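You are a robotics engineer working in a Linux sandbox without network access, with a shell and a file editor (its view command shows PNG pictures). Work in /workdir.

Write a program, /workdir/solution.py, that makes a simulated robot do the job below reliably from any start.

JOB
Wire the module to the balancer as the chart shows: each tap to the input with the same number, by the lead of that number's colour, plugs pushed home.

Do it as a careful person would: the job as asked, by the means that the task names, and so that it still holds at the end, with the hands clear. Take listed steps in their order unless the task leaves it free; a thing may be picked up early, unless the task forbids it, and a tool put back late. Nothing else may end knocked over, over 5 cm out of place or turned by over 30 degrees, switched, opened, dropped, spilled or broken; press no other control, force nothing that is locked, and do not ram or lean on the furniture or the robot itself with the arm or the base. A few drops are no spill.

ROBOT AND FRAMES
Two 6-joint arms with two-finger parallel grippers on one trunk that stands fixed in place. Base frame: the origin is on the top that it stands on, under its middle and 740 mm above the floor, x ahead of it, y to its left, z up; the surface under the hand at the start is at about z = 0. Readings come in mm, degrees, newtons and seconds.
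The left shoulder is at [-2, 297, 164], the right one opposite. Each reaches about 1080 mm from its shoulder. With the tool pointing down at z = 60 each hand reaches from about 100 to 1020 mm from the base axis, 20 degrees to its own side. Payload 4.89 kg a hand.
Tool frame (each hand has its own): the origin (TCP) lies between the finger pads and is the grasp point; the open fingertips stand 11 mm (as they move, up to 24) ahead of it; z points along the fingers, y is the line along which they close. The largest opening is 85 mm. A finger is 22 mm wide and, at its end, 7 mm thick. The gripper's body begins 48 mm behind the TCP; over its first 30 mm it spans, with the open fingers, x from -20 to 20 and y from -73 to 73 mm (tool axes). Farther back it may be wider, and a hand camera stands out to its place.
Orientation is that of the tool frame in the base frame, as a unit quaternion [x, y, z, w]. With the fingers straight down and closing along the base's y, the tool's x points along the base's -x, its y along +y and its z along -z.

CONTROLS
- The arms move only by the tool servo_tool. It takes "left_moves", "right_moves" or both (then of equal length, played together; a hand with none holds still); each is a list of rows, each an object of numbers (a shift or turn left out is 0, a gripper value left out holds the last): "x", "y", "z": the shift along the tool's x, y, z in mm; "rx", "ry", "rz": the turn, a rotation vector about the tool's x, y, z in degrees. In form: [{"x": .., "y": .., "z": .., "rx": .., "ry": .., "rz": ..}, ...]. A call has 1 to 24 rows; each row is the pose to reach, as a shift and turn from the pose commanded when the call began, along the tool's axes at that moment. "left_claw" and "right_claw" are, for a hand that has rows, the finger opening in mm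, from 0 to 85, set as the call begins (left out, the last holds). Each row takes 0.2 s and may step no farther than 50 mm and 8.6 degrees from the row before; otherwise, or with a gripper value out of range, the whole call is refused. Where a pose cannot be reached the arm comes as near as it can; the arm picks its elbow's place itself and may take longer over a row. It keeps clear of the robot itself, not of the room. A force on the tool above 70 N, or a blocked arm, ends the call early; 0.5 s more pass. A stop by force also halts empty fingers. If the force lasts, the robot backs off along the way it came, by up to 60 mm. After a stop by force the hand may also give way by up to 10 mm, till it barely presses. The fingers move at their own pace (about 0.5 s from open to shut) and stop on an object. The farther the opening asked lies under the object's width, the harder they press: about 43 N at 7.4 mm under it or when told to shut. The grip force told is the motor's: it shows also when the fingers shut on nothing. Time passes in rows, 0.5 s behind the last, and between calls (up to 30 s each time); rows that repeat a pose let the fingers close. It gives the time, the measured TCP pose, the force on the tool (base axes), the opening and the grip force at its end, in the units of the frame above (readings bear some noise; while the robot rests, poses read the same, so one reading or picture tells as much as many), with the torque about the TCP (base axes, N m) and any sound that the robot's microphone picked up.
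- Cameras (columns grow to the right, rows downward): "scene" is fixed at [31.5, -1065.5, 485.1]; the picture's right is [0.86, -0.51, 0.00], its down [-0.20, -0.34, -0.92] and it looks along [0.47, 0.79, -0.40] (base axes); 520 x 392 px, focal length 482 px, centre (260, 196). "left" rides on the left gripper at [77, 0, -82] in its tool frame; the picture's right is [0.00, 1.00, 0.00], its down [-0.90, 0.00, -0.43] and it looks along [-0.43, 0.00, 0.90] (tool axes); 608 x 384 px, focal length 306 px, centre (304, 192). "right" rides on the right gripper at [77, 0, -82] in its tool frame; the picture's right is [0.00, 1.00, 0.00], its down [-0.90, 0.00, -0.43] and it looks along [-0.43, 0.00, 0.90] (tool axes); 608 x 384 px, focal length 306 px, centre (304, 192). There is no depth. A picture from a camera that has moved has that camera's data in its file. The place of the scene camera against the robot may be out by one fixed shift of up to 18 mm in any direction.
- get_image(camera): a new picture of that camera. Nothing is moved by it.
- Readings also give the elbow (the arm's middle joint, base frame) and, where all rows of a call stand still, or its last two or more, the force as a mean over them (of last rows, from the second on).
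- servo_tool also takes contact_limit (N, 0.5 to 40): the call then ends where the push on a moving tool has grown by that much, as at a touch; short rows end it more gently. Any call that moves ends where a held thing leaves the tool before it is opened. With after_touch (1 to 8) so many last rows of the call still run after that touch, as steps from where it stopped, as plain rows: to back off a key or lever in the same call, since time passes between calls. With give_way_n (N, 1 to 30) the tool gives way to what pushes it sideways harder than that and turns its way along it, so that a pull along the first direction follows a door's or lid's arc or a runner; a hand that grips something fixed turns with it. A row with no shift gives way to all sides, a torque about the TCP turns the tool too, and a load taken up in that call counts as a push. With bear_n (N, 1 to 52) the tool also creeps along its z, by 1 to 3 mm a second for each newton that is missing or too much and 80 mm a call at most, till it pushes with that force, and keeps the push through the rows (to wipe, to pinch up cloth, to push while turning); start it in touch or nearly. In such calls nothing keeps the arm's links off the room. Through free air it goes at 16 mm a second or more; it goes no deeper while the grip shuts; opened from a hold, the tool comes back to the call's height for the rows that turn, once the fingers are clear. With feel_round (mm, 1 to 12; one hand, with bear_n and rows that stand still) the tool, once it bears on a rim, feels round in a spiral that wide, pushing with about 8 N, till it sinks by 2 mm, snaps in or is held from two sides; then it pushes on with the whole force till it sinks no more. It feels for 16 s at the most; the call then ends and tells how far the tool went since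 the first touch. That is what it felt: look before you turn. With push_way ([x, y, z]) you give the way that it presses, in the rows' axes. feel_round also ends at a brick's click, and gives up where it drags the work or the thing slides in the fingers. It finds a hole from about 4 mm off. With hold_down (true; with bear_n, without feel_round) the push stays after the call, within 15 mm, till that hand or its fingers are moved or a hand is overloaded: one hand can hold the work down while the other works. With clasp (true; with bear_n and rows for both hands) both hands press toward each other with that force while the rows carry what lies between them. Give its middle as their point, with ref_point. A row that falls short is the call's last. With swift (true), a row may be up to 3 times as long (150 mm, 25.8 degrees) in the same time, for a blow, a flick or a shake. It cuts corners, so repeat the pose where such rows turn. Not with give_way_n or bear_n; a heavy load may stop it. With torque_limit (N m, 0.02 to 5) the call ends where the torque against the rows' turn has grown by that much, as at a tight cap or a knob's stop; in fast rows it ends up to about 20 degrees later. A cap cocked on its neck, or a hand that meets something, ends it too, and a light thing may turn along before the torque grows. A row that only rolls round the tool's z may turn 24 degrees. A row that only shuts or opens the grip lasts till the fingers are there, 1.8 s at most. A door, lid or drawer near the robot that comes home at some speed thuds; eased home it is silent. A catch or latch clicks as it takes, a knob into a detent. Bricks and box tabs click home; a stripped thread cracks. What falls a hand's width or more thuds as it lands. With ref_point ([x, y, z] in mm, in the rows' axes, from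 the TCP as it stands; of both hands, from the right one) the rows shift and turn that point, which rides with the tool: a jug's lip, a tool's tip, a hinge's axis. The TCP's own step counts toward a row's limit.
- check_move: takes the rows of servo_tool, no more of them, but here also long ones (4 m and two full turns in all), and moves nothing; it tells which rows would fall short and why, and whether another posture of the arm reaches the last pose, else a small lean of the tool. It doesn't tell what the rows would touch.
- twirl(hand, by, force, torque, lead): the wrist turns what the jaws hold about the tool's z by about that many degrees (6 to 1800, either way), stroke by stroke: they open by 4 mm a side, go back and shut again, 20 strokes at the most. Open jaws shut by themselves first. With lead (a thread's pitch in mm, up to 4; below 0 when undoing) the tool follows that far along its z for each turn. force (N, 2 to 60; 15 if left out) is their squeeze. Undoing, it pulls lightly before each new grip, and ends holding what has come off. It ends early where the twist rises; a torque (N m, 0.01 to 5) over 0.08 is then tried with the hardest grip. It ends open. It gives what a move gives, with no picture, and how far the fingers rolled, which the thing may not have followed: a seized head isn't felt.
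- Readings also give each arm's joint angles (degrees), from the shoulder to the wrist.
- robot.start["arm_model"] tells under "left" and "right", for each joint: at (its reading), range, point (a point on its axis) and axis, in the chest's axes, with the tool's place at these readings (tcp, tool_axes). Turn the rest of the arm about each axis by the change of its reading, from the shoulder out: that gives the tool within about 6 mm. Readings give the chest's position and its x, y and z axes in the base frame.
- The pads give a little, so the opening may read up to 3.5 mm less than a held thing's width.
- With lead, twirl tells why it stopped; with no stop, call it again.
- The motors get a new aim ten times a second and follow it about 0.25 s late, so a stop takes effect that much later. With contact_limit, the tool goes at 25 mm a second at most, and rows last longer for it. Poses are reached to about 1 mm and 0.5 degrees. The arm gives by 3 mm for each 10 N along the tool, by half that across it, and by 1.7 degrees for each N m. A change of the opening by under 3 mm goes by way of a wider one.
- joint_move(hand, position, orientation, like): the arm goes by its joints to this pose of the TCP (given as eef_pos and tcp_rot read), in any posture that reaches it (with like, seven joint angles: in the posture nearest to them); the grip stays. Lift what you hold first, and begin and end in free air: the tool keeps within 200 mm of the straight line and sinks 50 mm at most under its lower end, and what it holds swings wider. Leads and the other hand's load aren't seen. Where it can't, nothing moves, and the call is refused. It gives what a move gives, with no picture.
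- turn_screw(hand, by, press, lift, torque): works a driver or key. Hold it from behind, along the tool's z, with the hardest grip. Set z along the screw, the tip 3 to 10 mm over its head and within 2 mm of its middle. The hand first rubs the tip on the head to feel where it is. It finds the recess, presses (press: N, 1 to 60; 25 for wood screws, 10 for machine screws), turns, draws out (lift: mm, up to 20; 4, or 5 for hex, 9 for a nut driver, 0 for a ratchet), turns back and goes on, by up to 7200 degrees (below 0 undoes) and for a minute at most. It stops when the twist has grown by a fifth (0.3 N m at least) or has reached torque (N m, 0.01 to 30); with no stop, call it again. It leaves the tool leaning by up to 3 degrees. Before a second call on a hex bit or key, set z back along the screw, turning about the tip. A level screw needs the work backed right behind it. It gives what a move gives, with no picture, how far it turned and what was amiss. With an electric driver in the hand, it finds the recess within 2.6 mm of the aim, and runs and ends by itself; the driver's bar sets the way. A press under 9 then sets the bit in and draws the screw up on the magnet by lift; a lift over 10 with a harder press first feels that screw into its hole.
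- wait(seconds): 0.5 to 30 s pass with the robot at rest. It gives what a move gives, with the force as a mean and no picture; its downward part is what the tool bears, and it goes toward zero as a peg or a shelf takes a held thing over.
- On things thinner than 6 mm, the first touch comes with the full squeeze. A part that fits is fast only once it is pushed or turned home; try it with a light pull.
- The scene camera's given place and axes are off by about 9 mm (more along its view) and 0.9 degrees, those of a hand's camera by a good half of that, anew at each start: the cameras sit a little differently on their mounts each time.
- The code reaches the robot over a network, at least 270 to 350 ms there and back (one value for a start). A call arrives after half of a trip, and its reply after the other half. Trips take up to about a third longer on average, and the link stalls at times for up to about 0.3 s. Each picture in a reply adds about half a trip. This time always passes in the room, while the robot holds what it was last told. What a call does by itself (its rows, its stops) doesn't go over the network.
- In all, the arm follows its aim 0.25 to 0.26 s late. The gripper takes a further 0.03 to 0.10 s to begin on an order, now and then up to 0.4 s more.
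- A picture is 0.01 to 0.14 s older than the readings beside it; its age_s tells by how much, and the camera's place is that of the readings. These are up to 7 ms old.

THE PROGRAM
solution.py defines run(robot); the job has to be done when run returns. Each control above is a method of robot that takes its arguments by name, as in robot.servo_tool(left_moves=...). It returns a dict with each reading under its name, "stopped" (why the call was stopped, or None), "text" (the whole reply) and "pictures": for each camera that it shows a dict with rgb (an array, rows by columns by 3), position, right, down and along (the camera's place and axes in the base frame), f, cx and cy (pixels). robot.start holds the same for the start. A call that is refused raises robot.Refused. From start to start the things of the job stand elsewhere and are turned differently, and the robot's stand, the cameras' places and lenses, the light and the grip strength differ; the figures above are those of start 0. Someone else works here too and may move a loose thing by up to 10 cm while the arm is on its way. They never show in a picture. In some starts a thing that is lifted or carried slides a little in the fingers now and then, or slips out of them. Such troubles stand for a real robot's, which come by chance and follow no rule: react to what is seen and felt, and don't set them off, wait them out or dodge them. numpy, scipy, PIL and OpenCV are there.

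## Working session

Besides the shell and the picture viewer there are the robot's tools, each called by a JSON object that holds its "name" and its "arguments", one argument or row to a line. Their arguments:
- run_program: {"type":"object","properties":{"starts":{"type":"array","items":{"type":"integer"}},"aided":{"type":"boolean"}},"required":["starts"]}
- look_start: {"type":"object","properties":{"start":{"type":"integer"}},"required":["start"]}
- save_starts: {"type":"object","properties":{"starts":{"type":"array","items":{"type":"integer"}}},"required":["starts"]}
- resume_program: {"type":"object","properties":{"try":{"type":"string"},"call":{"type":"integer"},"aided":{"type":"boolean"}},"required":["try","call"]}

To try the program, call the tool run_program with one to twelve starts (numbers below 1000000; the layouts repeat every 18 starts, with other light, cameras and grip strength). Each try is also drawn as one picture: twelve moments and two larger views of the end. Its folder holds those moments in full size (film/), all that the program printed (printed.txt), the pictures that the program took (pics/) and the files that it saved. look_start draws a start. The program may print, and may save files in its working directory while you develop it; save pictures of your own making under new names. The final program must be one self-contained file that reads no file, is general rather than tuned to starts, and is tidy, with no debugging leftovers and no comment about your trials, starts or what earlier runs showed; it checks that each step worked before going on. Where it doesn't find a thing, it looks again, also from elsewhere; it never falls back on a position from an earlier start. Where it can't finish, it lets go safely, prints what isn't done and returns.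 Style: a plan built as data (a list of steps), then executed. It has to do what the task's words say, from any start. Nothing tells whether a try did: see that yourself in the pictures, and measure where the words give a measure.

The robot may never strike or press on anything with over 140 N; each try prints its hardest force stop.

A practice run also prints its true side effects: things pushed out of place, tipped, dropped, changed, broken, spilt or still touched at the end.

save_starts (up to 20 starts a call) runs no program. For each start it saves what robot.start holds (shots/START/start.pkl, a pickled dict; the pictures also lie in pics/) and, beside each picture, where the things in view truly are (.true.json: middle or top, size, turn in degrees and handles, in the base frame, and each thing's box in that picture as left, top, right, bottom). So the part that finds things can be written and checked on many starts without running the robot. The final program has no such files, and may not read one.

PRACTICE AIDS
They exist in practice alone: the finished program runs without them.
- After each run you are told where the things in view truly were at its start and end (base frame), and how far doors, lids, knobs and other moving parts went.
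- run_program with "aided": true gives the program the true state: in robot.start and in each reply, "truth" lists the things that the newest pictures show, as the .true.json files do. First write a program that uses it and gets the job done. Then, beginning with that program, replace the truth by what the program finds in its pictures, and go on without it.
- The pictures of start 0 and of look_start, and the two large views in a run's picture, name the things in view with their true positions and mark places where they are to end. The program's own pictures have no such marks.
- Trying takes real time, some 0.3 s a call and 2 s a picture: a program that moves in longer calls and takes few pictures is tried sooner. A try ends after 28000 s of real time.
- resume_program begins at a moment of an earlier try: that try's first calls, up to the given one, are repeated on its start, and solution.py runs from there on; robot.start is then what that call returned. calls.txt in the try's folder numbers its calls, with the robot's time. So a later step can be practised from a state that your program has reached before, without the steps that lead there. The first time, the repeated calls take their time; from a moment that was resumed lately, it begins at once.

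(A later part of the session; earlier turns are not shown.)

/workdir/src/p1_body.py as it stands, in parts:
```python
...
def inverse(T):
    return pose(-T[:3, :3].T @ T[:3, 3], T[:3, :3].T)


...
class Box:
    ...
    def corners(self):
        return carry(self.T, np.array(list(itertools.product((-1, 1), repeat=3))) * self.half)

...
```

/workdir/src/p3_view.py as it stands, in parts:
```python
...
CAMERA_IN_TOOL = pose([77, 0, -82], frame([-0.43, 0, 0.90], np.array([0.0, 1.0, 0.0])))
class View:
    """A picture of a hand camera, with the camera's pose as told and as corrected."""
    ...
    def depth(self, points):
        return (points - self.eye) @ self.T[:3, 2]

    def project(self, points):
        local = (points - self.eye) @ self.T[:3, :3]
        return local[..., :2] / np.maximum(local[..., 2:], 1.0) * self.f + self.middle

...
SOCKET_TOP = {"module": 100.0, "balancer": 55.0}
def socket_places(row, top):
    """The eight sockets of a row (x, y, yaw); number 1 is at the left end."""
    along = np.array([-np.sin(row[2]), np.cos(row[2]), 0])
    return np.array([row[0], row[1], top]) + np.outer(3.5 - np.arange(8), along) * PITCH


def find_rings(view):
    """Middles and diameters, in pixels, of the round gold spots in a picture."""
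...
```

```bash
cd /workdir && cat src/p2_rig.py && cat src/p3_view.py && cat e1.py && cat lib.py build.py mont.py
```

```text
# ---------------------------------------------------------------- moving

STEP_MM, STEP_DEGREES = 46.0, 8.3
SWIFT_MM, SWIFT_DEGREES = 75.0, 17.0


def between(hand, A, B, step=STEP_MM, degrees=STEP_DEGREES, round_base=False):
    """Poses from A (left out) to B: the place on a line or round the arm's base, the last joint turning evenly."""
    rolls = solve_arm(hand, [A, B])[0][:, 5]
    base = SHOULDER * [1, -SIDE[hand], 0]
    ends = np.array([A[:3, 3], B[:3, 3]]) - base
    polar = np.column_stack([np.hypot(ends[:, 0], ends[:, 1]), np.arctan2(ends[:, 1], ends[:, 0]), ends[:, 2]])
    count = int(max(distance(*ends) / step, angle_between(A, B) / degrees)) + 1
    while True:
        t = np.linspace(0, 1, count + 1)[:, None]
        if round_base:
            r, a, z = (polar[0] + t * (polar[1] - polar[0])).T
            places = np.column_stack([r * np.cos(a), r * np.sin(a), z]) + base
        else:
            places = A[:3, 3] + t * (B[:3, 3] - A[:3, 3])
        z = unit(A[:3, 2] + t * (B[:3, 2] - A[:3, 2]))
        swing = np.cross(A[:3, 2], z)
        swing = unit(swing) * np.arccos(np.clip(z @ A[:3, 2], -1, 1))[:, None]
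        path = np.tile(np.eye(4), (count + 1, 1, 1))
        path[:, :3, :3], path[:, :3, 3] = Rotation.from_rotvec(swing).as_matrix() @ A[:3, :3], places
        missing = rolls[1] - np.degrees(np.unwrap(np.radians(solve_arm(hand, path)[0][:, 5])))[-1]
        roll = Rotation.from_rotvec(UP * t * missing * -SIDE[hand], degrees=True).as_matrix()
        path[:, :3, :3] = path[:, :3, :3] @ roll
        worst = max(max(distance(a[:3, 3], b[:3, 3]) / step, angle_between(a, b) / degrees)
                    for a, b in zip(path, path[1:]))
        if worst <= 1 or count > 200:
            return list(path[1:])
        count = max(count + 1, int(count * worst))


class Rig:
    """The two arms: their readings, and moves that keep clear of the room and of each other."""

    def __init__(self, robot):
        self.robot = robot
        self.solids = []
        self.at, self.opening, self.force = {}, {}, {}
        self.heard, self.stopped = "", None
        self.read(robot.start)
        self.aim = dict(self.at)
        self.mount = {hand: np.eye(4) for hand in HANDS}

    def read(self, reply):
        for hand in HANDS:
            self.at[hand] = pose(reply[hand + "_eef_pos"], Rotation.from_quat(reply[hand + "_tcp_rot"]).as_matrix())
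            self.opening[hand] = reply[hand + "_grip_width"]
            self.force[hand] = np.array(reply[hand + "_wrist_force"])

    def picture(self, hand):
        return View(hand, self.robot.get_image(camera=hand)["pictures"][hand], self)

    def play(self, paths, claws=None, **options):
        """Run the hands along their lists of poses.  True if they came to the ends."""
        count = max(len(path) for path in paths.values())
        paths = {hand: list(path) + [path[-1]] * (count - len(path)) for hand, path in paths.items()}
        arguments = {hand + "_claw": float(opening) for hand, opening in (claws or {}).items()}
        self.heard, first = "", 0
        while first < count:
            last = first + 1
            while last < min(count, first + 24) and all(
                    angle_between(self.aim[hand], path[last]) < 165 for hand, path in paths.items()):
                last += 1
            for hand, path in paths.items():
                arguments[hand + "_moves"] = [self.row(inverse(self.aim[hand]) @ T) for T in path[first:last]]
            try:
                reply = self.robot.servo_tool(**arguments, **options)
            except self.robot.Refused as refusal:
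                raise Trouble(f"a move was refused: {refusal}")
            self.read(reply)
            self.heard += str(reply.get("heard", ""))
            self.stopped = reply["stopped"]
            arrived = self.stopped is None
            for hand, path in paths.items():
                self.aim[hand] = path[last - 1]
                slack = 7 + 0.5 * np.linalg.norm(self.force[hand])
                if (self.stopped or "bear_n" in options or angle_between(self.at[hand], self.aim[hand]) > 3
                        or distance(self.at[hand][:3, 3], self.aim[hand][:3, 3]) > slack):
                    self.aim[hand] = self.at[hand]
                    arrived = False
            if not arrived:
                return False
            arguments, first = {}, last
        return True

    @staticmethod
    def row(T):
        values = np.concatenate([T[:3, 3], Rotation.from_matrix(T[:3, :3]).as_rotvec(degrees=True)])
        return dict(zip(("x", "y", "z", "rx", "ry", "rz"), map(float, values)))

    def line(self, hand, goal, step=STEP_MM, claw=None, exact=False, **options):
        """Go straight to the goal; with exact, the present lag behind the aim is allowed for."""
        if exact:
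            goal = shifted(goal, self.aim[hand][:3, 3] - self.at[hand][:3, 3])
        claws = None if claw is None else {hand: claw}
        return self.play({hand: between(hand, self.aim[hand], goal, step)}, claws, **options)

    def claw(self, hand, opening):
        self.play({hand: [self.aim[hand]]}, {hand: opening})
        return self.opening[hand]

    def gap(self, hand, poses, opening=None, margin=8.0, other=None, extra=()):
        """For each pose, how much room the arm has to spare; below zero it must not go there."""
        own = posture(hand, poses, self.opening[hand] if opening is None else opening)
        gap = np.minimum(room_gap(own, list(self.solids) + list(extra), margin), self_gap(own))
        if other is not None:
            gap = np.minimum(gap, arms_gap(own, other))
        return np.where(own.ok, gap, -99.0)

    def standing(self, hand):
        return posture(hand, self.aim[hand], self.opening[hand])

    def home(self, hand):
        return pose([400, 430 * SIDE[hand] - 60 * (hand == "left"), 380], DOWN)

    def route(self, hand, goal, opening, other, steps, rises, extra=()):
        """A clear path to the goal, straight or over a higher level, or None."""
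        start = self.aim[hand]
        widest = max(opening, self.opening[hand])
        ends = self.gap(hand, [start, goal], widest, other=other, extra=extra)
        allowed = min(0.0, ends.min() - 1.0) if ends.min() > -12 else 0.0
        top = max(start[2, 3], goal[2, 3])
        ways = [[]] + [[shifted(start, UP * max(0, level - start[2, 3])), shifted(goal, UP * max(0, level - goal[2, 3]))]
                       for level in (top + rise for rise in rises)]
        if len(rises) > 3:
            ways += [[backed(start, 70), self.home(hand), backed(goal, 70)], [self.home(hand)]]
        for way, round_base in itertools.product(ways, (False, True)):
            stops = [start] + way + [goal]
            legs = [(a, b) for a, b in zip(stops, stops[1:]) if np.abs(a - b).max() > 1e-6] or [(start, goal)]
            fine = [T for a, b in legs for T in between(hand, a, b, 20, 10, round_base)]
            if self.gap(hand, fine, widest, other=other, extra=extra).min() >= allowed:
                return [T for a, b in legs for T in between(hand, a, b, *steps, round_base)]
        return None

    def travel(self, hand, goal, claw=None, extra=()):
        """Take an empty hand to the goal; the other one, if it is in the way and empty, goes home first."""
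        opening = self.opening[hand] if claw is None else claw
        rises = (0, 50, 120, 220)
        path = self.route(hand, goal, opening, self.standing(OTHER[hand]), (SWIFT_MM, SWIFT_DEGREES), rises, extra)
        if path is None and self.make_way(OTHER[hand]):
            path = self.route(hand, goal, opening, self.standing(OTHER[hand]), (SWIFT_MM, SWIFT_DEGREES), rises, extra)
        if path is None:
            raise Trouble(f"the {hand} hand finds no clear way")
        if not self.play({hand: path + path[-1:]}, None if claw is None else {hand: claw}, swift=True):
            raise Trouble(f"the {hand} hand did not get there ({self.stopped})")

    def make_way(self, hand):
        home = self.home(hand)
        if distance(self.aim[hand][:3, 3], home[:3, 3]) < 10:
            return False
        path = self.route(hand, home, self.opening[hand], self.standing(OTHER[hand]),
                          (SWIFT_MM, SWIFT_DEGREES), (0, 50, 120, 220))
        return path is not None and self.play({hand: path + path[-1:]}, swift=True)


# ---------------------------------------------------------------- pictures

CAMERA_IN_TOOL = pose([77, 0, -82], frame([-0.43, 0, 0.90], np.array([0.0, 1.0, 0.0])))


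class View:
    """A picture of a hand camera, with the camera's pose as told and as corrected."""

    def __init__(self, hand, picture, rig):
        self.hand, self.rgb, self.f = hand, np.asarray(picture["rgb"]), picture["f"]
        self.middle = np.array([picture["cx"], picture["cy"]]) - 0.5
        axes = np.column_stack([picture["right"], picture["down"], picture["along"]])
        self.told = pose(picture["position"], Rotation.from_matrix(axes).as_matrix())
        self.tools = {h: (rig.at[h], rig.opening[h]) for h in HANDS}
        self.correct(rig.mount[hand])

    def correct(self, mount):
        self.T = self.told @ mount
        self.eye = self.T[:3, 3]

    def depth(self, points):
        return (points - self.eye) @ self.T[:3, 2]

    def project(self, points):
        local = (points - self.eye) @ self.T[:3, :3]
        return local[..., :2] / np.maximum(local[..., 2:], 1.0) * self.f + self.middle

    def rays(self, pixels):
        flat = (np.asarray(pixels) - self.middle) / self.f
        return unit(np.concatenate([flat, np.ones_like(flat[..., :1])], axis=-1) @ self.T[:3, :3].T)

    def on_level(self, pixels, z):
        rays = self.rays(pixels)
        return self.eye + rays * (z - self.eye[2]) / np.minimum(rays[..., 2:], -1e-3)

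    def inside(self, pixels, border=0):
        size = np.array(self.rgb.shape[1::-1])
        return np.all((pixels >= border) & (pixels <= size - 1 - border), axis=-1)


def looking(eye, lean=0.0, yaw=0.0):
    """The tool pose that puts the camera at the eye; at lean 0 the camera looks straight down."""
    axes = turn(UP, yaw) @ turn([0, 1, 0], 25.5 - lean) @ DOWN
    return pose(eye - axes @ CAMERA_IN_TOOL[:3, 3], axes)


# ---------------------------------------------------------------- sockets

PITCH, RING = 31.0, 14.0
SOCKET_TOP = {"module": 100.0, "balancer": 55.0}


def socket_places(row, top):
    """The eight sockets of a row (x, y, yaw); number 1 is at the left end."""
    along = np.array([-np.sin(row[2]), np.cos(row[2]), 0])
    return np.array([row[0], row[1], top]) + np.outer(3.5 - np.arange(8), along) * PITCH


def find_rings(view):
    """Middles and diameters, in pixels, of the round gold spots in a picture."""
    image = view.rgb.astype(np.float32)
    gold = (image[..., 0] + image[..., 1]) / 2 - image[..., 2]
    mask = ((gold > 18) & (image[..., 0] > image[..., 1]) & (image[..., 1] > 0.68 * image[..., 0])).astype(np.uint8)
    rings = []
    for contour in cv2.findContours(mask, cv2.RETR_EXTERNAL, cv2.CHAIN_APPROX_NONE)[0]:
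        left, top, width, height = cv2.boundingRect(contour)
        if not 14 <= len(contour) <= 170 or not view.inside(np.array([[left, top], [left + width, top + height]]), 5).all():
            continue
        _, (short, long), _ = cv2.fitEllipse(contour)
        if not short > 0.5 * long or abs(cv2.contourArea(contour) / (np.pi * short * long / 4) - 1) > 0.08:
            continue
        window = np.s_[top - 4:top + height + 4, left - 4:left + width + 4]
        fill = cv2.drawContours(np.zeros_like(mask[window]), [contour - [left - 4, top - 4]], -1, 1, -1)
        near, far = (cv2.dilate(fill, np.ones((k, k), np.uint8)) for k in (5, 7))
        ground, level = np.median(gold[window][far > near]), np.percentile(gold[window][(fill & mask[window]) > 0], 50)
        weight = np.clip(((gold[window] - ground) / max(level - ground, 1) - 0.2) / 0.6, 0, 1) * near
        weight[cv2.erode(fill, np.ones((3, 3), np.uint8)) > 0] = 1
        m = cv2.moments(weight.astype(np.float32))
        rings.append((left - 4 + m["m10"] / m["m00"], top - 4 + m["m01"] / m["m00"], np.sqrt(4 * m["m00"] / np.pi)))
    return np.array(rings).reshape(-1, 3)


def rings_on_level(view, top):
    """Where the rings of a picture lie if they are at this height; only those whose size fits."""
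    rings = find_rings(view)
    places = view.on_level(rings[:, :2], top)
    slant = np.abs(view.rays(rings[:, :2])[:, 2]) * np.linalg.norm(places - view.eye, axis=1) / view.depth(places)
    size = rings[:, 2] * view.depth(places) / view.f / np.sqrt(slant)
    keep = np.abs(size / RING - 1) < 0.25
    return rings[keep, :2], places[keep]


def find_row(views, name, tolerance=6.0):
    """The row of eight sockets of the module or the balancer as (x, y, yaw), or None unless both ends are seen."""
    top = SOCKET_TOP[name]
    spots = []
    for view in views:
        pixels, places = rings_on_level(view, top)
        beside = view.project(places + [0, PITCH / 2, 0])
        keep = view.inside(beside)
        colour = view.rgb[tuple(np.round(beside[keep]).astype(int).T[::-1])].astype(float) + 1
        teal = (colour[:, 1] + colour[:, 2]) / 2 / colour[:, 0] > 1.17
        spots += list(places[keep][teal == (name == "balancer"), :2])
    spots, best = np.array(spots), (5.0, None)
    for a, b in itertools.permutations(spots, 2):
        length = distance(a, b)
        if abs(length / (7 * PITCH) - 1) < 0.05 and a[1] - b[1] > 0.6 * length:
            row = np.append((a + b) / 2, np.arctan2(b[0] - a[0], a[1] - b[1]))
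            between_ends = a + np.outer(np.arange(8) / 7, b - a)
            misses = np.linalg.norm(between_ends[:, None] - spots, axis=2).min(axis=1)
            score = np.maximum(1 - (misses / tolerance) ** 2, 0).sum()
            if score > best[0]:
                best = (score, row)
    return best[1]


def small_pose(values):
    return pose(values[:3], Rotation.from_rotvec(values[3:6], degrees=True).as_matrix())


def calibrate(views, rows):
    """Fit both camera mounts and both rows to the rings seen.  Gives the mounts, the rows and the misfit in pixels."""
    names = list(SOCKET_TOP)
    values = np.concatenate([np.zeros(12)] + [rows[name] for name in names])
    rings = [find_rings(view)[:, :2] for view in views]

    def expected(values):
        places = np.vstack([socket_places(values[12 + 3 * k:15 + 3 * k], SOCKET_TOP[name]) for k, name in enumerate(names)])
        mounts = {hand: small_pose(values[6 * k:6 * k + 6]) for k, hand in enumerate(HANDS)}
        for view in views:
            view.correct(mounts[view.hand])
        return mounts, [view.project(places) for view in views], [view.f / view.depth(places) for view in views]

    for reach in (14.0, 6.0, 2.0):
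        pairs = []
        for seen, pixels, scale in zip(rings, *expected(values)[1:]):
            apart = np.linalg.norm(seen[:, None] - pixels, axis=2) / scale
            near = apart.min(axis=1) < reach
            pairs.append((seen[near], apart.argmin(axis=1)[near]))

        def misfit(values):
            errors = [(pixels[index] - seen).ravel() for (seen, index), pixels in zip(pairs, expected(values)[1])]
            return np.concatenate(errors + [values[:12] / np.tile([6, 6, 8, 0.7, 0.7, 0.7], 2)])

        fit = least_squares(misfit, values, loss="soft_l1", f_scale=0.7, x_scale="jac")
        values = fit.x
    counts = [sum(len(seen) for view, (seen, _) in zip(views, pairs) if view.hand == hand) for hand in HANDS]
    error = np.sqrt(np.mean(fit.fun[:-12] ** 2)) if min(counts) >= 24 else np.inf
    return expected(values)[0], {name: values[12 + 3 * k:15 + 3 * k] for k, name in enumerate(names)}, error

def run(robot):
    import pickle,time
    rig=Rig(robot); views=[]
    rig.solids=[Box(pose([450,0,60]),[500,1400,130]),Box(pose([800,0,120]),[300,1000,260])]
    def shot(h,T,tag):
        rig.travel(h,T); v=rig.picture(h); v.tag=tag; views.append(v); return v
    rig.make_way('left')
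    v=shot('right',looking(np.array([420,-20,590.])),'top')
    rows={n:find_row([v],n) for n in SOCKET_TOP}; print(rows)
    if rows['balancer'] is None: rows['balancer']=np.array([260,rows['module'][1],0]) 
    if rows['module'] is None: rows['module']=rows['balancer']+[180,0,0]
    m=np.append((rows['module'][:2]+rows['balancer'][:2])/2,0)
    for h in ('right','left'):
        s=SIDE[h]
        shot(h,looking(m+[50,0,390],0,0),'cal')
        shot(h,looking(m+[0,s*110,290],18,-s*90),'cal')
        shot(h,looking(m+[0,-s*70,290],22,s*90),'cal')
        shot(h,looking(m+[-90,0,270],25,0),'cal')
        for dx,lean in ((-20,0),(170,8)):
            shot(h,looking(np.array([m[0]+dx,rows['balancer'][1]+s*290,390]),lean,0),'side')
        rig.make_way(h)
    t=time.process_time()
    cal=[v for v in views if v.tag!='side']
    rows={n:find_row(cal,n) for n in SOCKET_TOP}
    mounts,rows,err=calibrate(cal,rows)
    print(round(err,2),{n:np.round(r,3).tolist() for n,r in rows.items()},[np.round(M[:3,3],1).tolist() for M in mounts.values()],round(time.process_time()-t,2))
    for v in views: v.correct(mounts[v.hand])
    pickle.dump(dict(views=[v.__dict__ for v in views],rows=rows,mounts=mounts),open('data.pkl','wb'))
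import glob as _g
for _p in sorted(_g.glob('/workdir/src/p*.py')): exec(compile(open(_p).read(),_p,'exec'))
import sys,glob
parts=sorted(glob.glob('/workdir/src/p*.py'))+sys.argv[1:]
open('/workdir/solution.py','w').write(''.join(open(p).read() for p in parts))
import sys,cv2,numpy as np
out=sys.argv[1]; cols=int(sys.argv[2]); sc=float(sys.argv[3]); fs=sys.argv[4:]
ims=[]
for f in fs:
    im=cv2.imread(f); im=cv2.resize(im,None,fx=sc,fy=sc,interpolation=cv2.INTER_CUBIC if sc>1 else cv2.INTER_AREA)
    cv2.putText(im,f.split('/')[-1][:-4],(3,14),0,0.5,(0,0,255),1); ims.append(im)
H=max(i.shape[0] for i in ims);W=max(i.shape[1] for i in ims)
rows=(len(ims)+cols-1)//cols
M=np.zeros((rows*H,cols*W,3),np.uint8)
for k,i in enumerate(ims): M[k//cols*H:k//cols*H+i.shape[0],k%cols*W:k%cols*W+i.shape[1]]=i
cv2.imwrite(out,M)
```

```bash
cd /workdir && ls runs/ runs/009_start0 runs/009_start0/pics && cat > dv.py <<'E'
from lib import *
import pickle
def load(path):
    d=pickle.load(open(path,'rb')); vs=[]
    for x in d['views']:
        v=View.__new__(View); v.__dict__.update(x); vs.append(v)
    d['views']=vs; return d
def sheet(ims,out,cols,sc=1,labels=None):
    ims=[cv2.resize(np.ascontiguousarray(i),None,fx=sc,fy=sc,interpolation=cv2.INTER_CUBIC if sc>1 else cv2.INTER_AREA) for i in ims]
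    H=max(i.shape[0] for i in ims);W=max(i.shape[1] for i in ims)
    rows=(len(ims)+cols-1)//cols
    M=np.zeros((rows*H,cols*W,3),np.uint8)
    for k,i in enumerate(ims):
        if i.ndim==2: i=np.dstack([i]*3)
        i=i.copy()
        if labels: cv2.putText(i,str(labels[k]),(3,12),0,0.4,(255,0,255),1)
        M[k//cols*H:k//cols*H+i.shape[0],k%cols*W:k%cols*W+i.shape[1]]=i
    cv2.imwrite(out,M[...,::-1])
E
python3 -c "
from dv import *
d=load('runs/009_start0/data.pkl')
print([(v.hand,v.tag) for v in d['views']])
sheet([v.rgb for v in d['views'][:7]]+[v.rgb for v in d['views'][-2:]],'v/a.png',3,1)
"
```

```text
runs/:
002_start1
003_start0
004_start0
005_start0
005_start13
005_start2
005_start9
006_start0
007_start0
008_start0
009_start0
009_start1
009_start10
009_start11
009_start2
009_start3
009_start4
009_start5
009_start6
009_start7
009_start8
009_start9

runs/009_start0:
calls.txt
data.pkl
film
film.png
pics
printed.txt
solution.py

runs/009_start0/pics:
000_left.json
000_left.png
000_right.json
000_right.png
000_scene.json
000_scene.png
003_right.json
003_right.png
006_right.json
006_right.png
008_right.json
008_right.png
012_right.json
012_right.png
014_right.json
014_right.png
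017_right.json
017_right.png
019_right.json
019_right.png
023_left.json
023_left.png
025_left.json
025_left.png
029_left.json
029_left.png
031_left.json
031_left.png
034_left.json
034_left.png
036_left.json
036_left.png
[('right', 'top'), ('right', 'cal'), ('right', 'cal'), ('right', 'cal'), ('right', 'cal'), ('right', 'side'), ('right', 'side'), ('left', 'cal'), ('left', 'cal'), ('left', 'cal'), ('left', 'cal'), ('left', 'side'), ('left', 'side')]
```

View /workdir/v/a.png

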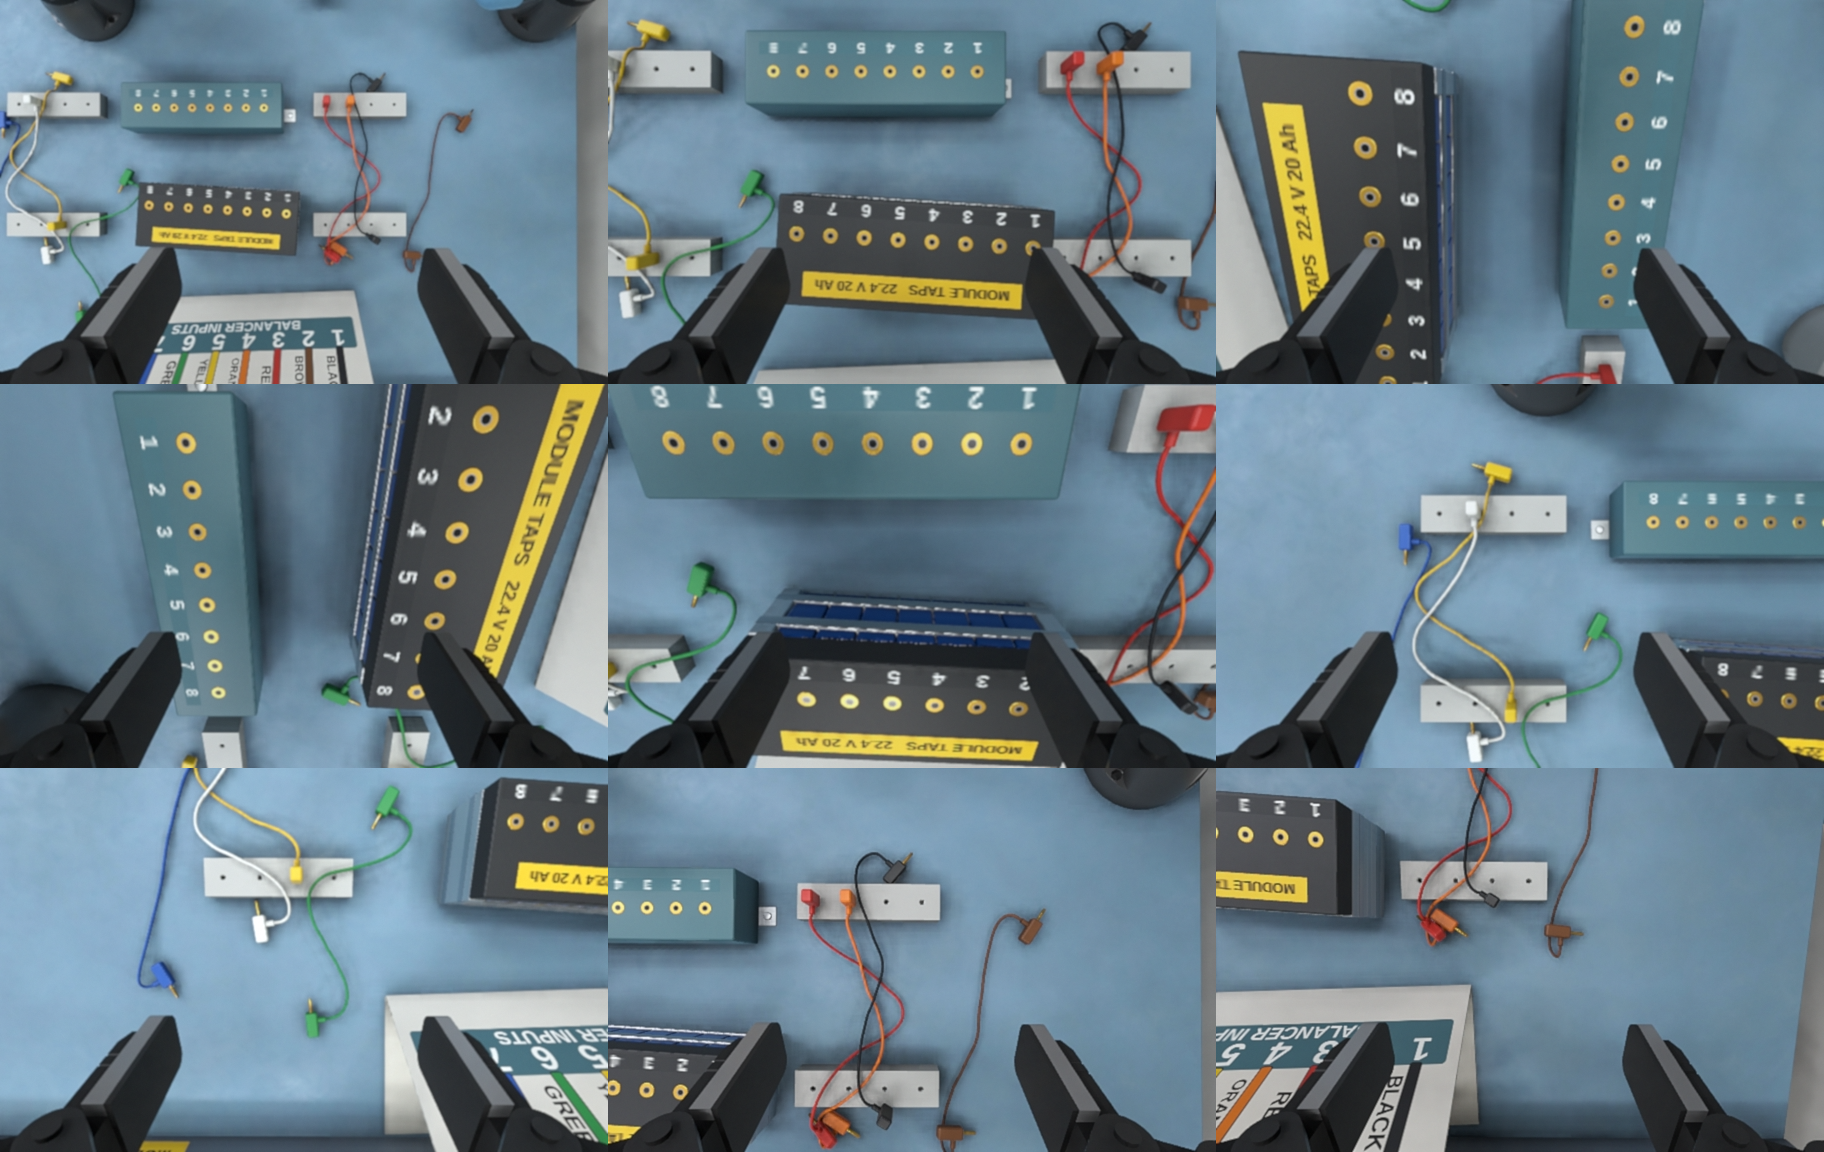

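```bash
cd /workdir && cat >> dv.py <<'E'
def ortho(v,x0,x1,y0,y1,z,res=1.0,grid=50):
    xs=np.arange(x1,x0,-res); ys=np.arange(y1,y0,-res)
    X,Y=np.meshgrid(xs,ys,indexing='ij')
    p=v.project(np.dstack([X,Y,np.full_like(X,z)])).astype(np.float32)
    im=cv2.remap(v.rgb,p[...,0],p[...,1],cv2.INTER_CUBIC)
    if grid:
        for x in range(int(np.ceil(x0/grid))*grid,int(x1),grid):
            r=int((x1-x)/res); im[min(r,len(xs)-1),::4]=(255,0,0); cv2.putText(im,str(x),(0,r),0,0.35,(255,255,0),1)
        for y in range(int(np.ceil(y0/grid))*grid,int(y1),grid):
            c=int((y1-y)/res); im[::4,min(c,len(ys)-1)]=(255,0,0); cv2.putText(im,str(y),(c,im.shape[0]-3),0,0.35,(255,255,0),1)
    return im
def draw_box(im,v,b,col=(255,0,255),sc=1):
    c=b.corners()
    for i in range(8):
        for j in range(i+1,8):
            if bin(i^j).count('1')==1:
                P=c[i]+np.linspace(0,1,12)[:,None]*(c[j]-c[i]); P=P[v.depth(P)>20]
                if len(P)>1: cv2.polylines(im,[np.round(((v.project(P)+.5)*sc-.5)*16).astype(np.int32)],False,col,1,cv2.LINE_AA,4)
E
python3 -c "
from dv import *
import json
d=load('runs/009_start0/data.pkl'); V=d['views']; print(d['rows'])
ims=[ortho(V[1],200,560,-400,0,100,.65),ortho(V[1],200,560,-400,0,55,.65),ortho(V[11],200,560,-100,300,24,.65),ortho(V[5],200,560,-680,-280,24,.65),ortho(V[12],420,800,-150,250,0,.65),ortho(V[6],420,800,-600,-200,0,.65)]
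sheet(ims,'v/a.png',3,1)
t=json.load(open('shots/0/'+[f for f in __import__('os').listdir('shots/0') if f.endswith('json')][0])) if 0 else None
"; ls shots/0 shots/0/* | head -20; python3 -c "
import json,glob
for f in glob.glob('/workdir/shots/0/**/*scene.true.json',recursive=True):
    for t in json.load(open(f))[:16] if isinstance(json.load(open(f)),list) else json.load(open(f))['things']: print({k:v for k,v in t.items() if k!='box'})
"
```

```text
{'module': array([ 4.49177358e+02, -1.56531284e+02, -5.36939609e-02]), 'balancer': array([ 2.75983915e+02, -1.99344815e+02,  6.16085587e-03])}
shots/0/start.pkl

shots/0:
pics
start.pkl

shots/0/pics:
000_left.json
000_left.png
000_left.true.json
000_right.json
000_right.png
000_right.true.json
000_scene.json
000_scene.png
000_scene.true.json
{'name': 'black lead', 'centre': [334.0, 79.0, 18.0], 'corners': [[207.0, 101.0, 7.0], [201.0, 72.0, 5.0], [489.0, 78.0, 35.0], [495.0, 89.0, 35.0]], 'top_z': 35.0}
{'name': 'black plug', 'centre': [503.0, 103.0, 31.0], 'size': [13.0, 15.0, 50.0], 'yaw': 148.0, 'tilt': 1, 'foot_top_z': [6.0, 56.0]}
{'name': 'brown lead', 'centre': [420.0, 208.0, 4.0], 'corners': [[274.0, 245.0, 5.0], [563.0, 173.0, 2.0], [569.0, 180.0, 10.0], [279.0, 268.0, 9.0]], 'top_z': 14.0}
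{'name': 'brown plug', 'centre': [539.0, 188.0, 9.0], 'size': [13.0, 15.0, 50.0], 'yaw': -52.0, 'tilt': 81, 'foot_top_z': [-3.0, 20.0]}
{'name': 'brown plug', 'centre': [284.0, 283.0, 7.0], 'size': [13.0, 15.0, 50.0], 'yaw': -123.0, 'tilt': 90, 'foot_top_z': [0.0, 14.0]}
{'name': 'red lead', 'centre': [399.0, 62.0, 18.0], 'corners': [[276.0, 17.0, 35.0], [276.0, 17.0, 35.0], [524.0, 24.0, 29.0], [524.0, 24.0, 29.0]], 'top_z': 43.0}
{'name': 'red plug', 'centre': [532.0, 24.0, 14.0], 'size': [13.0, 15.0, 50.0], 'yaw': 133.0, 'tilt': 60, 'foot_top_z': [-7.0, 35.0]}
{'name': 'red plug', 'centre': [260.0, 17.0, 31.0], 'size': [13.0, 15.0, 50.0], 'yaw': 90.0, 'tilt': 0, 'foot_top_z': [6.0, 56.0]}
{'name': 'orange lead', 'centre': [432.0, 62.0, 18.0], 'corners': [[276.0, 59.0, 35.0], [552.0, 20.0, 4.0], [555.0, 28.0, 13.0], [276.0, 59.0, 35.0]], 'top_z': 35.0}
{'name': 'orange plug', 'centre': [531.0, 49.0, 8.0], 'size': [13.0, 15.0, 50.0], 'yaw': -34.0, 'tilt': 90, 'foot_top_z': [0.0, 16.0]}
{'name': 'orange plug', 'centre': [260.0, 59.0, 31.0], 'size': [13.0, 15.0, 50.0], 'yaw': 90.0, 'tilt': 0, 'foot_top_z': [6.0, 56.0]}
{'name': 'yellow lead', 'centre': [348.0, -516.0, 15.0], 'corners': [[220.0, -485.0, 10.0], [220.0, -485.0, 10.0], [464.0, -459.0, 35.0], [464.0, -459.0, 35.0]], 'top_z': 35.0}
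{'name': 'yellow plug', 'centre': [480.0, -459.0, 31.0], 'size': [13.0, 15.0, 50.0], 'yaw': 90.0, 'tilt': 0, 'foot_top_z': [6.0, 56.0]}
{'name': 'yellow plug', 'centre': [204.0, -484.0, 8.0], 'size': [13.0, 15.0, 50.0], 'yaw': -16.0, 'tilt': 90, 'foot_top_z': [0.0, 15.0]}
{'name': 'green lead', 'centre': [520.0, -397.0, 21.0], 'corners': [[405.0, -344.0, 7.0], [652.0, -424.0, 7.0], [650.0, -412.0, 5.0], [415.0, -331.0, 7.0]], 'top_z': 30.0}
{'name': 'green plug', 'centre': [650.0, -441.0, 7.0], 'size': [13.0, 15.0, 50.0], 'yaw': -64.0, 'tilt': 90, 'foot_top_z': [0.0, 13.0]}
```

View /workdir/v/a.png

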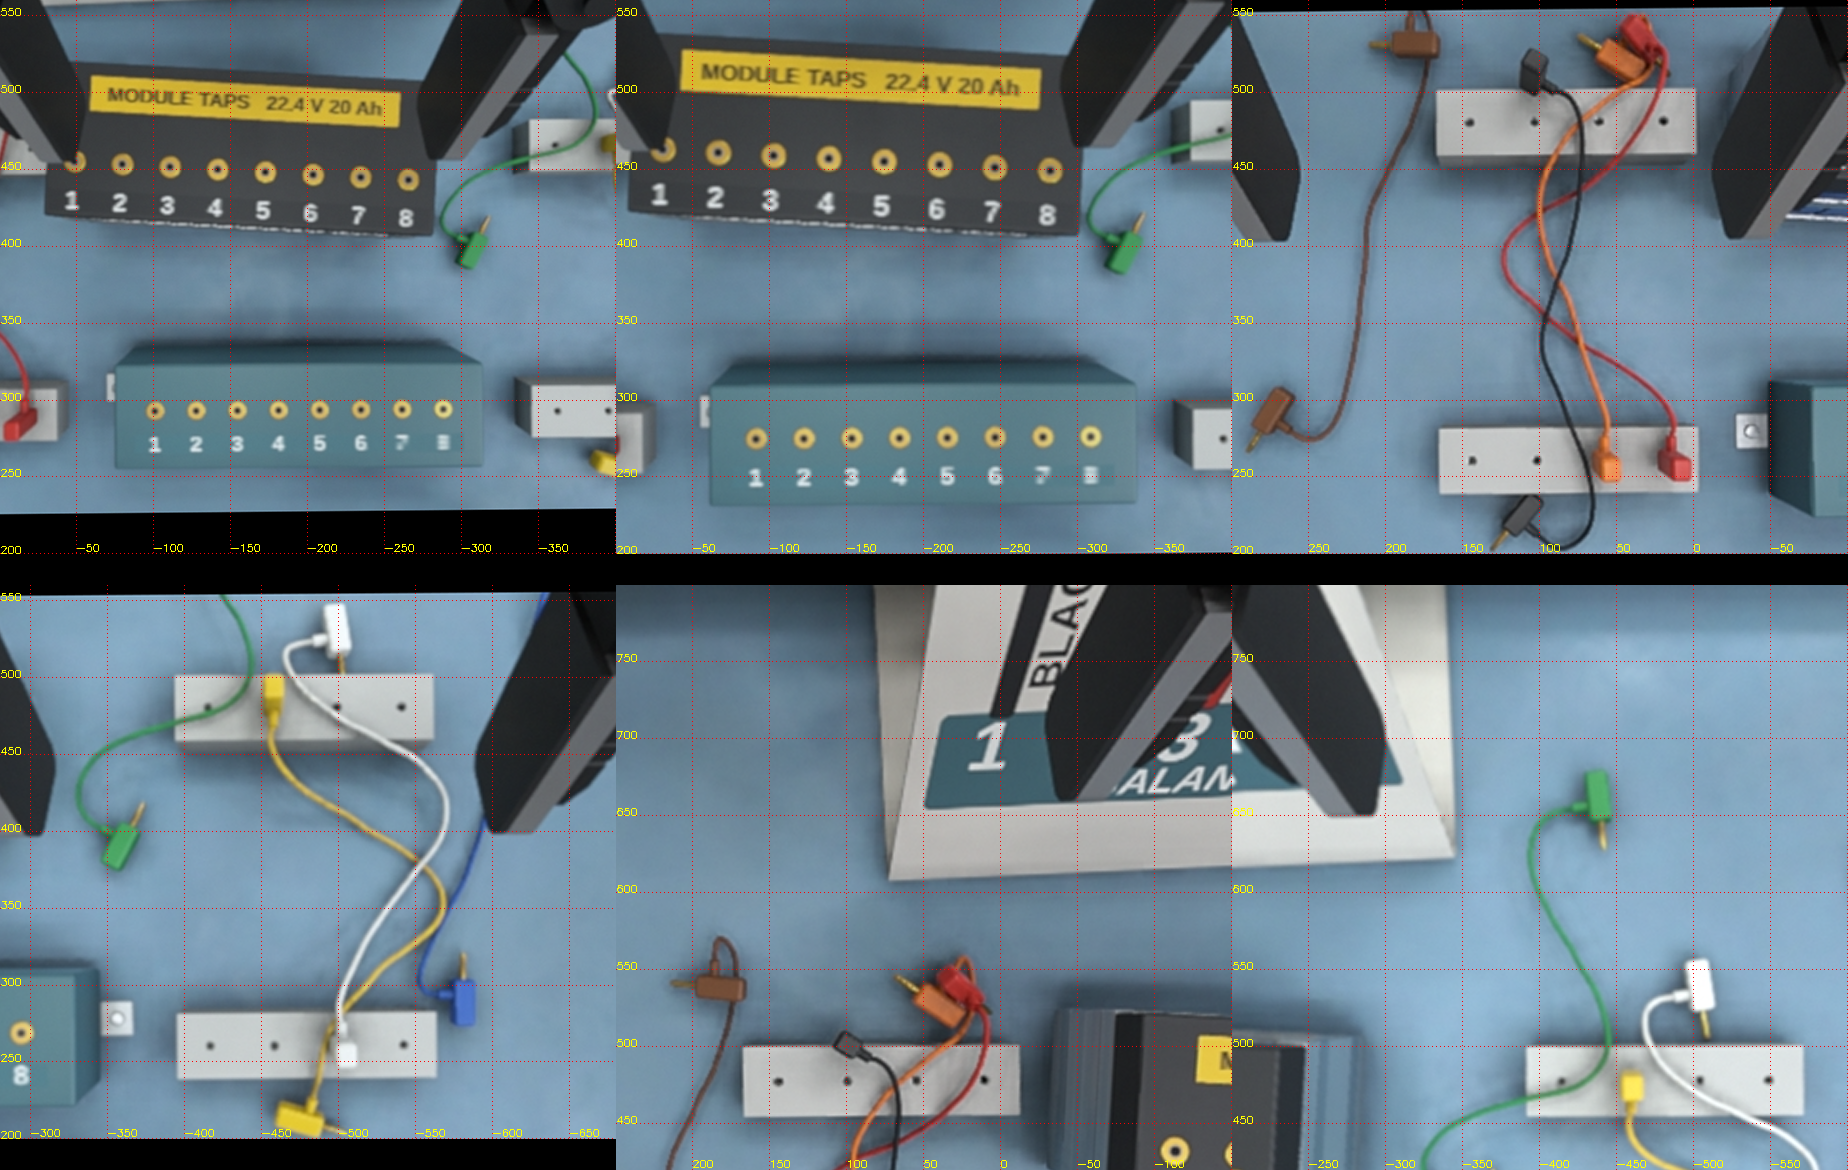

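```bash
cd /workdir
python3 -c "
from dv import *
np.set_printoptions(precision=2,suppress=True,linewidth=200)
for s in (0,3):
  d=load(f'runs/009_start{s}/data.pkl'); V=d['views']
  P=np.vstack([socket_places(d['rows'][n],SOCKET_TOP[n]) for n in SOCKET_TOP])
  for v in V:
    C=inverse(v.tools[v.hand][0])@v.told
    r=find_rings(v)[:,:2]; p=v.project(P); D=r[:,None]-p; k=np.linalg.norm(D,axis=2).argmin(1); e=D[np.arange(len(r)),k]; e=e[np.linalg.norm(e,axis=1)<4]
    print(v.hand[0],v.tag,C[:3,3],Rotation.from_matrix(CAMERA_IN_TOOL[:3,:3].T@C[:3,:3]).as_rotvec(degrees=True),len(e),e.mean(0),e.std(0),round(v.f,1))
import pickle
s=pickle.load(open('shots/0/start.pkl','rb'))
print([j.get('range') for j in s['arm_model']['left']['joints']] if 'joints' in s['arm_model']['left'] else s['arm_model']['left'])
"; cat runs/009_start0/calls.txt | head -12; cat runs/009_start0/pics/006_right.json
```

```text
r top [ 76.04   0.09 -81.79] [-0.01  0.12 -0.05] 15 [0.07 0.28] [0.07 0.06] 305.8
r cal [ 76.67   0.49 -81.32] [-0.27  0.11 -0.07] 15 [-0.27 -0.06] [0.07 0.07] 305.8
r cal [ 76.64  -0.74 -81.22] [-0.02 -0.04  0.06] 12 [-0.02 -1.  ] [0.08 0.16] 305.8
r cal [ 77.08   0.63 -81.46] [ 0.23  0.03 -0.02] 13 [0.62 0.09] [0.5  0.44] 305.8
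r cal [ 75.89   0.45 -81.65] [0.04 0.13 0.14] 13 [-0.25  0.35] [0.22 0.09] 305.8
r side [ 76.09   0.   -81.43] [ 0.01  0.07 -0.01] 8 [ 0.35 -1.73] [0.15 0.1 ] 305.8
r side [ 76.75   0.46 -81.2 ] [-0.18  0.15  0.08] 3 [-0.8  -2.09] [0.05 0.08] 305.8
l cal [ 77.23   1.27 -81.74] [-0.03  0.08 -0.11] 16 [ 0.25 -0.04] [0.08 0.23] 305.8
l cal [ 77.95  -0.42 -81.76] [0.16 0.13 0.04] 10 [-0.92 -0.29] [0.13 0.07] 305.8
l cal [ 75.87   0.68 -81.94] [-0.04 -0.19  0.02] 10 [0.04 1.13] [0.09 0.23] 305.8
l cal [ 77.16   1.05 -81.89] [-0.01  0.19 -0.05] 14 [ 0.2  -0.26] [0.33 0.41] 305.8
l side [ 76.48   0.99 -81.32] [ 0.22  0.25 -0.06] 5 [0.69 1.9 ] [0.09 0.09] 305.8
l side [ 77.95   0.9  -81.65] [-0.17  0.22  0.03] 3 [-0.9   1.89] [0.05 0.05] 305.8
r top [ 76.67  -0.29 -81.49] [0.19 0.16 0.08] 16 [ 0.04 -0.06] [0.1  0.04] 305.8
r cal [ 77.55   0.02 -80.83] [-0.14  0.16  0.05] 16 [0.34 0.1 ] [0.21 0.03] 305.8
r cal [ 76.21   0.5  -81.39] [ 0.09 -0.01  0.06] 13 [-0.66  1.17] [0.45 0.57] 305.8
r cal [ 77.09  -0.64 -81.47] [ 0.16  0.01 -0.05] 12 [-0.54 -0.69] [0.1  0.07] 305.8
r cal [ 77.65   0.57 -81.48] [-0.03 -0.08  0.15] 14 [ 0.58 -0.12] [0.12 0.12] 305.8
r side [ 77.41   0.8  -80.82] [-0.01 -0.11 -0.01] 8 [-0.43  0.37] [0.17 0.19] 305.8
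r side [ 77.73   0.23 -80.99] [-0.13  0.13  0.05] 3 [0.58 0.88] [0.09 0.02] 305.8
l cal [ 77.71  -0.91 -81.9 ] [-0.07 -0.07 -0.01] 16 [-0.34  0.04] [0.11 0.05] 305.8
l cal [ 76.03  -0.6  -82.01] [ 0.12  0.05 -0.01] 13 [0.55 0.75] [0.19 0.5 ] 305.8
l cal [ 78.12   0.53 -82.2 ] [ 0.04 -0.08  0.1 ] 12 [ 0.54 -0.81] [0.18 0.13] 305.8
l cal [ 77.33  -1.1  -81.79] [ 0.01  0.05 -0.01] 14 [-0.62  0.01] [0.19 0.07] 305.8
l side [ 77.45  -1.29 -81.35] [0.03 0.22 0.11] 7 [ 0.05 -0.74] [0.07 0.1 ] 305.8
l side [ 77.75  -1.24 -82.03] [0.01 0.05 0.06] 3 [ 0.53 -0.75] [0.05 0.08] 305.8
{'at': [26.58, 18.72, 0.0, 66.14, 84.86, 90.0, 26.61], 'range': [[-170.0, 170.0], [-95.0, 112.0], [0.0, 0.0], [2.0, 164.0], [-66.0, 273.0], [-170.0, 170.0], [-175.0, 175.0]], 'point': [[60.0, 420.0, 0.0], [-1.8, 296.6, 0.0], [-1.8, 296.6, 0.0], [178.8, 352.7, 402.6], [528.0, 178.0, 437.7], [471.2, 64.4, 437.7], [560.6, 19.7, 337.7]], 'axis': [[0.0, 0.0, -1.0], [0.4475, 0.8943, 0.0], [0.0, 0.0, 0.0], [0.4475, 0.8943, 0.0], [-0.4475, -0.8943, 0.0], [0.8943, -0.4475, 0.0], [0.0, 0.0001, 1.0]], 'slides': [False, False, False, False, False, False, False], 'tcp': [560.6, 19.6, 195.6], 'tool_axes': [[-1.0, -0.0004, 0.0], [-0.0004, 1.0, -0.0001], [0.0, -0.0001, -1.0]]}
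1 2.2 s servo_tool
2 4.6 s servo_tool
3 5.0 s get_image
4 7.1 s servo_tool
5 7.4 s get_image
6 9.8 s servo_tool
7 10.2 s get_image
8 13.3 s servo_tool
9 14.5 s servo_tool
10 14.8 s get_image
11 17.2 s servo_tool
12 17.5 s get_image
{"position": [401.8, -162.3, 389.0], "right": [0.0008, 1.0, 0.0014], "down": [1.0, -0.0008, 0.0026], "along": [0.0026, 0.0014, -1.0], "f": 305.8, "cx": 304.0, "cy": 192.0, "age_s": 0.026}
```

```bash
cd /workdir && python3 -c "
from dv import *
ims=[];lab=[]
for s in range(12):
  d=load(f'runs/009_start{s}/data.pkl'); V=d['views']
  ims.append(V[5].rgb[20:384,60:500]); lab.append(s)
sheet(ims,'v/a.png',4,1,lab)
"
```

```text
(no output)
```

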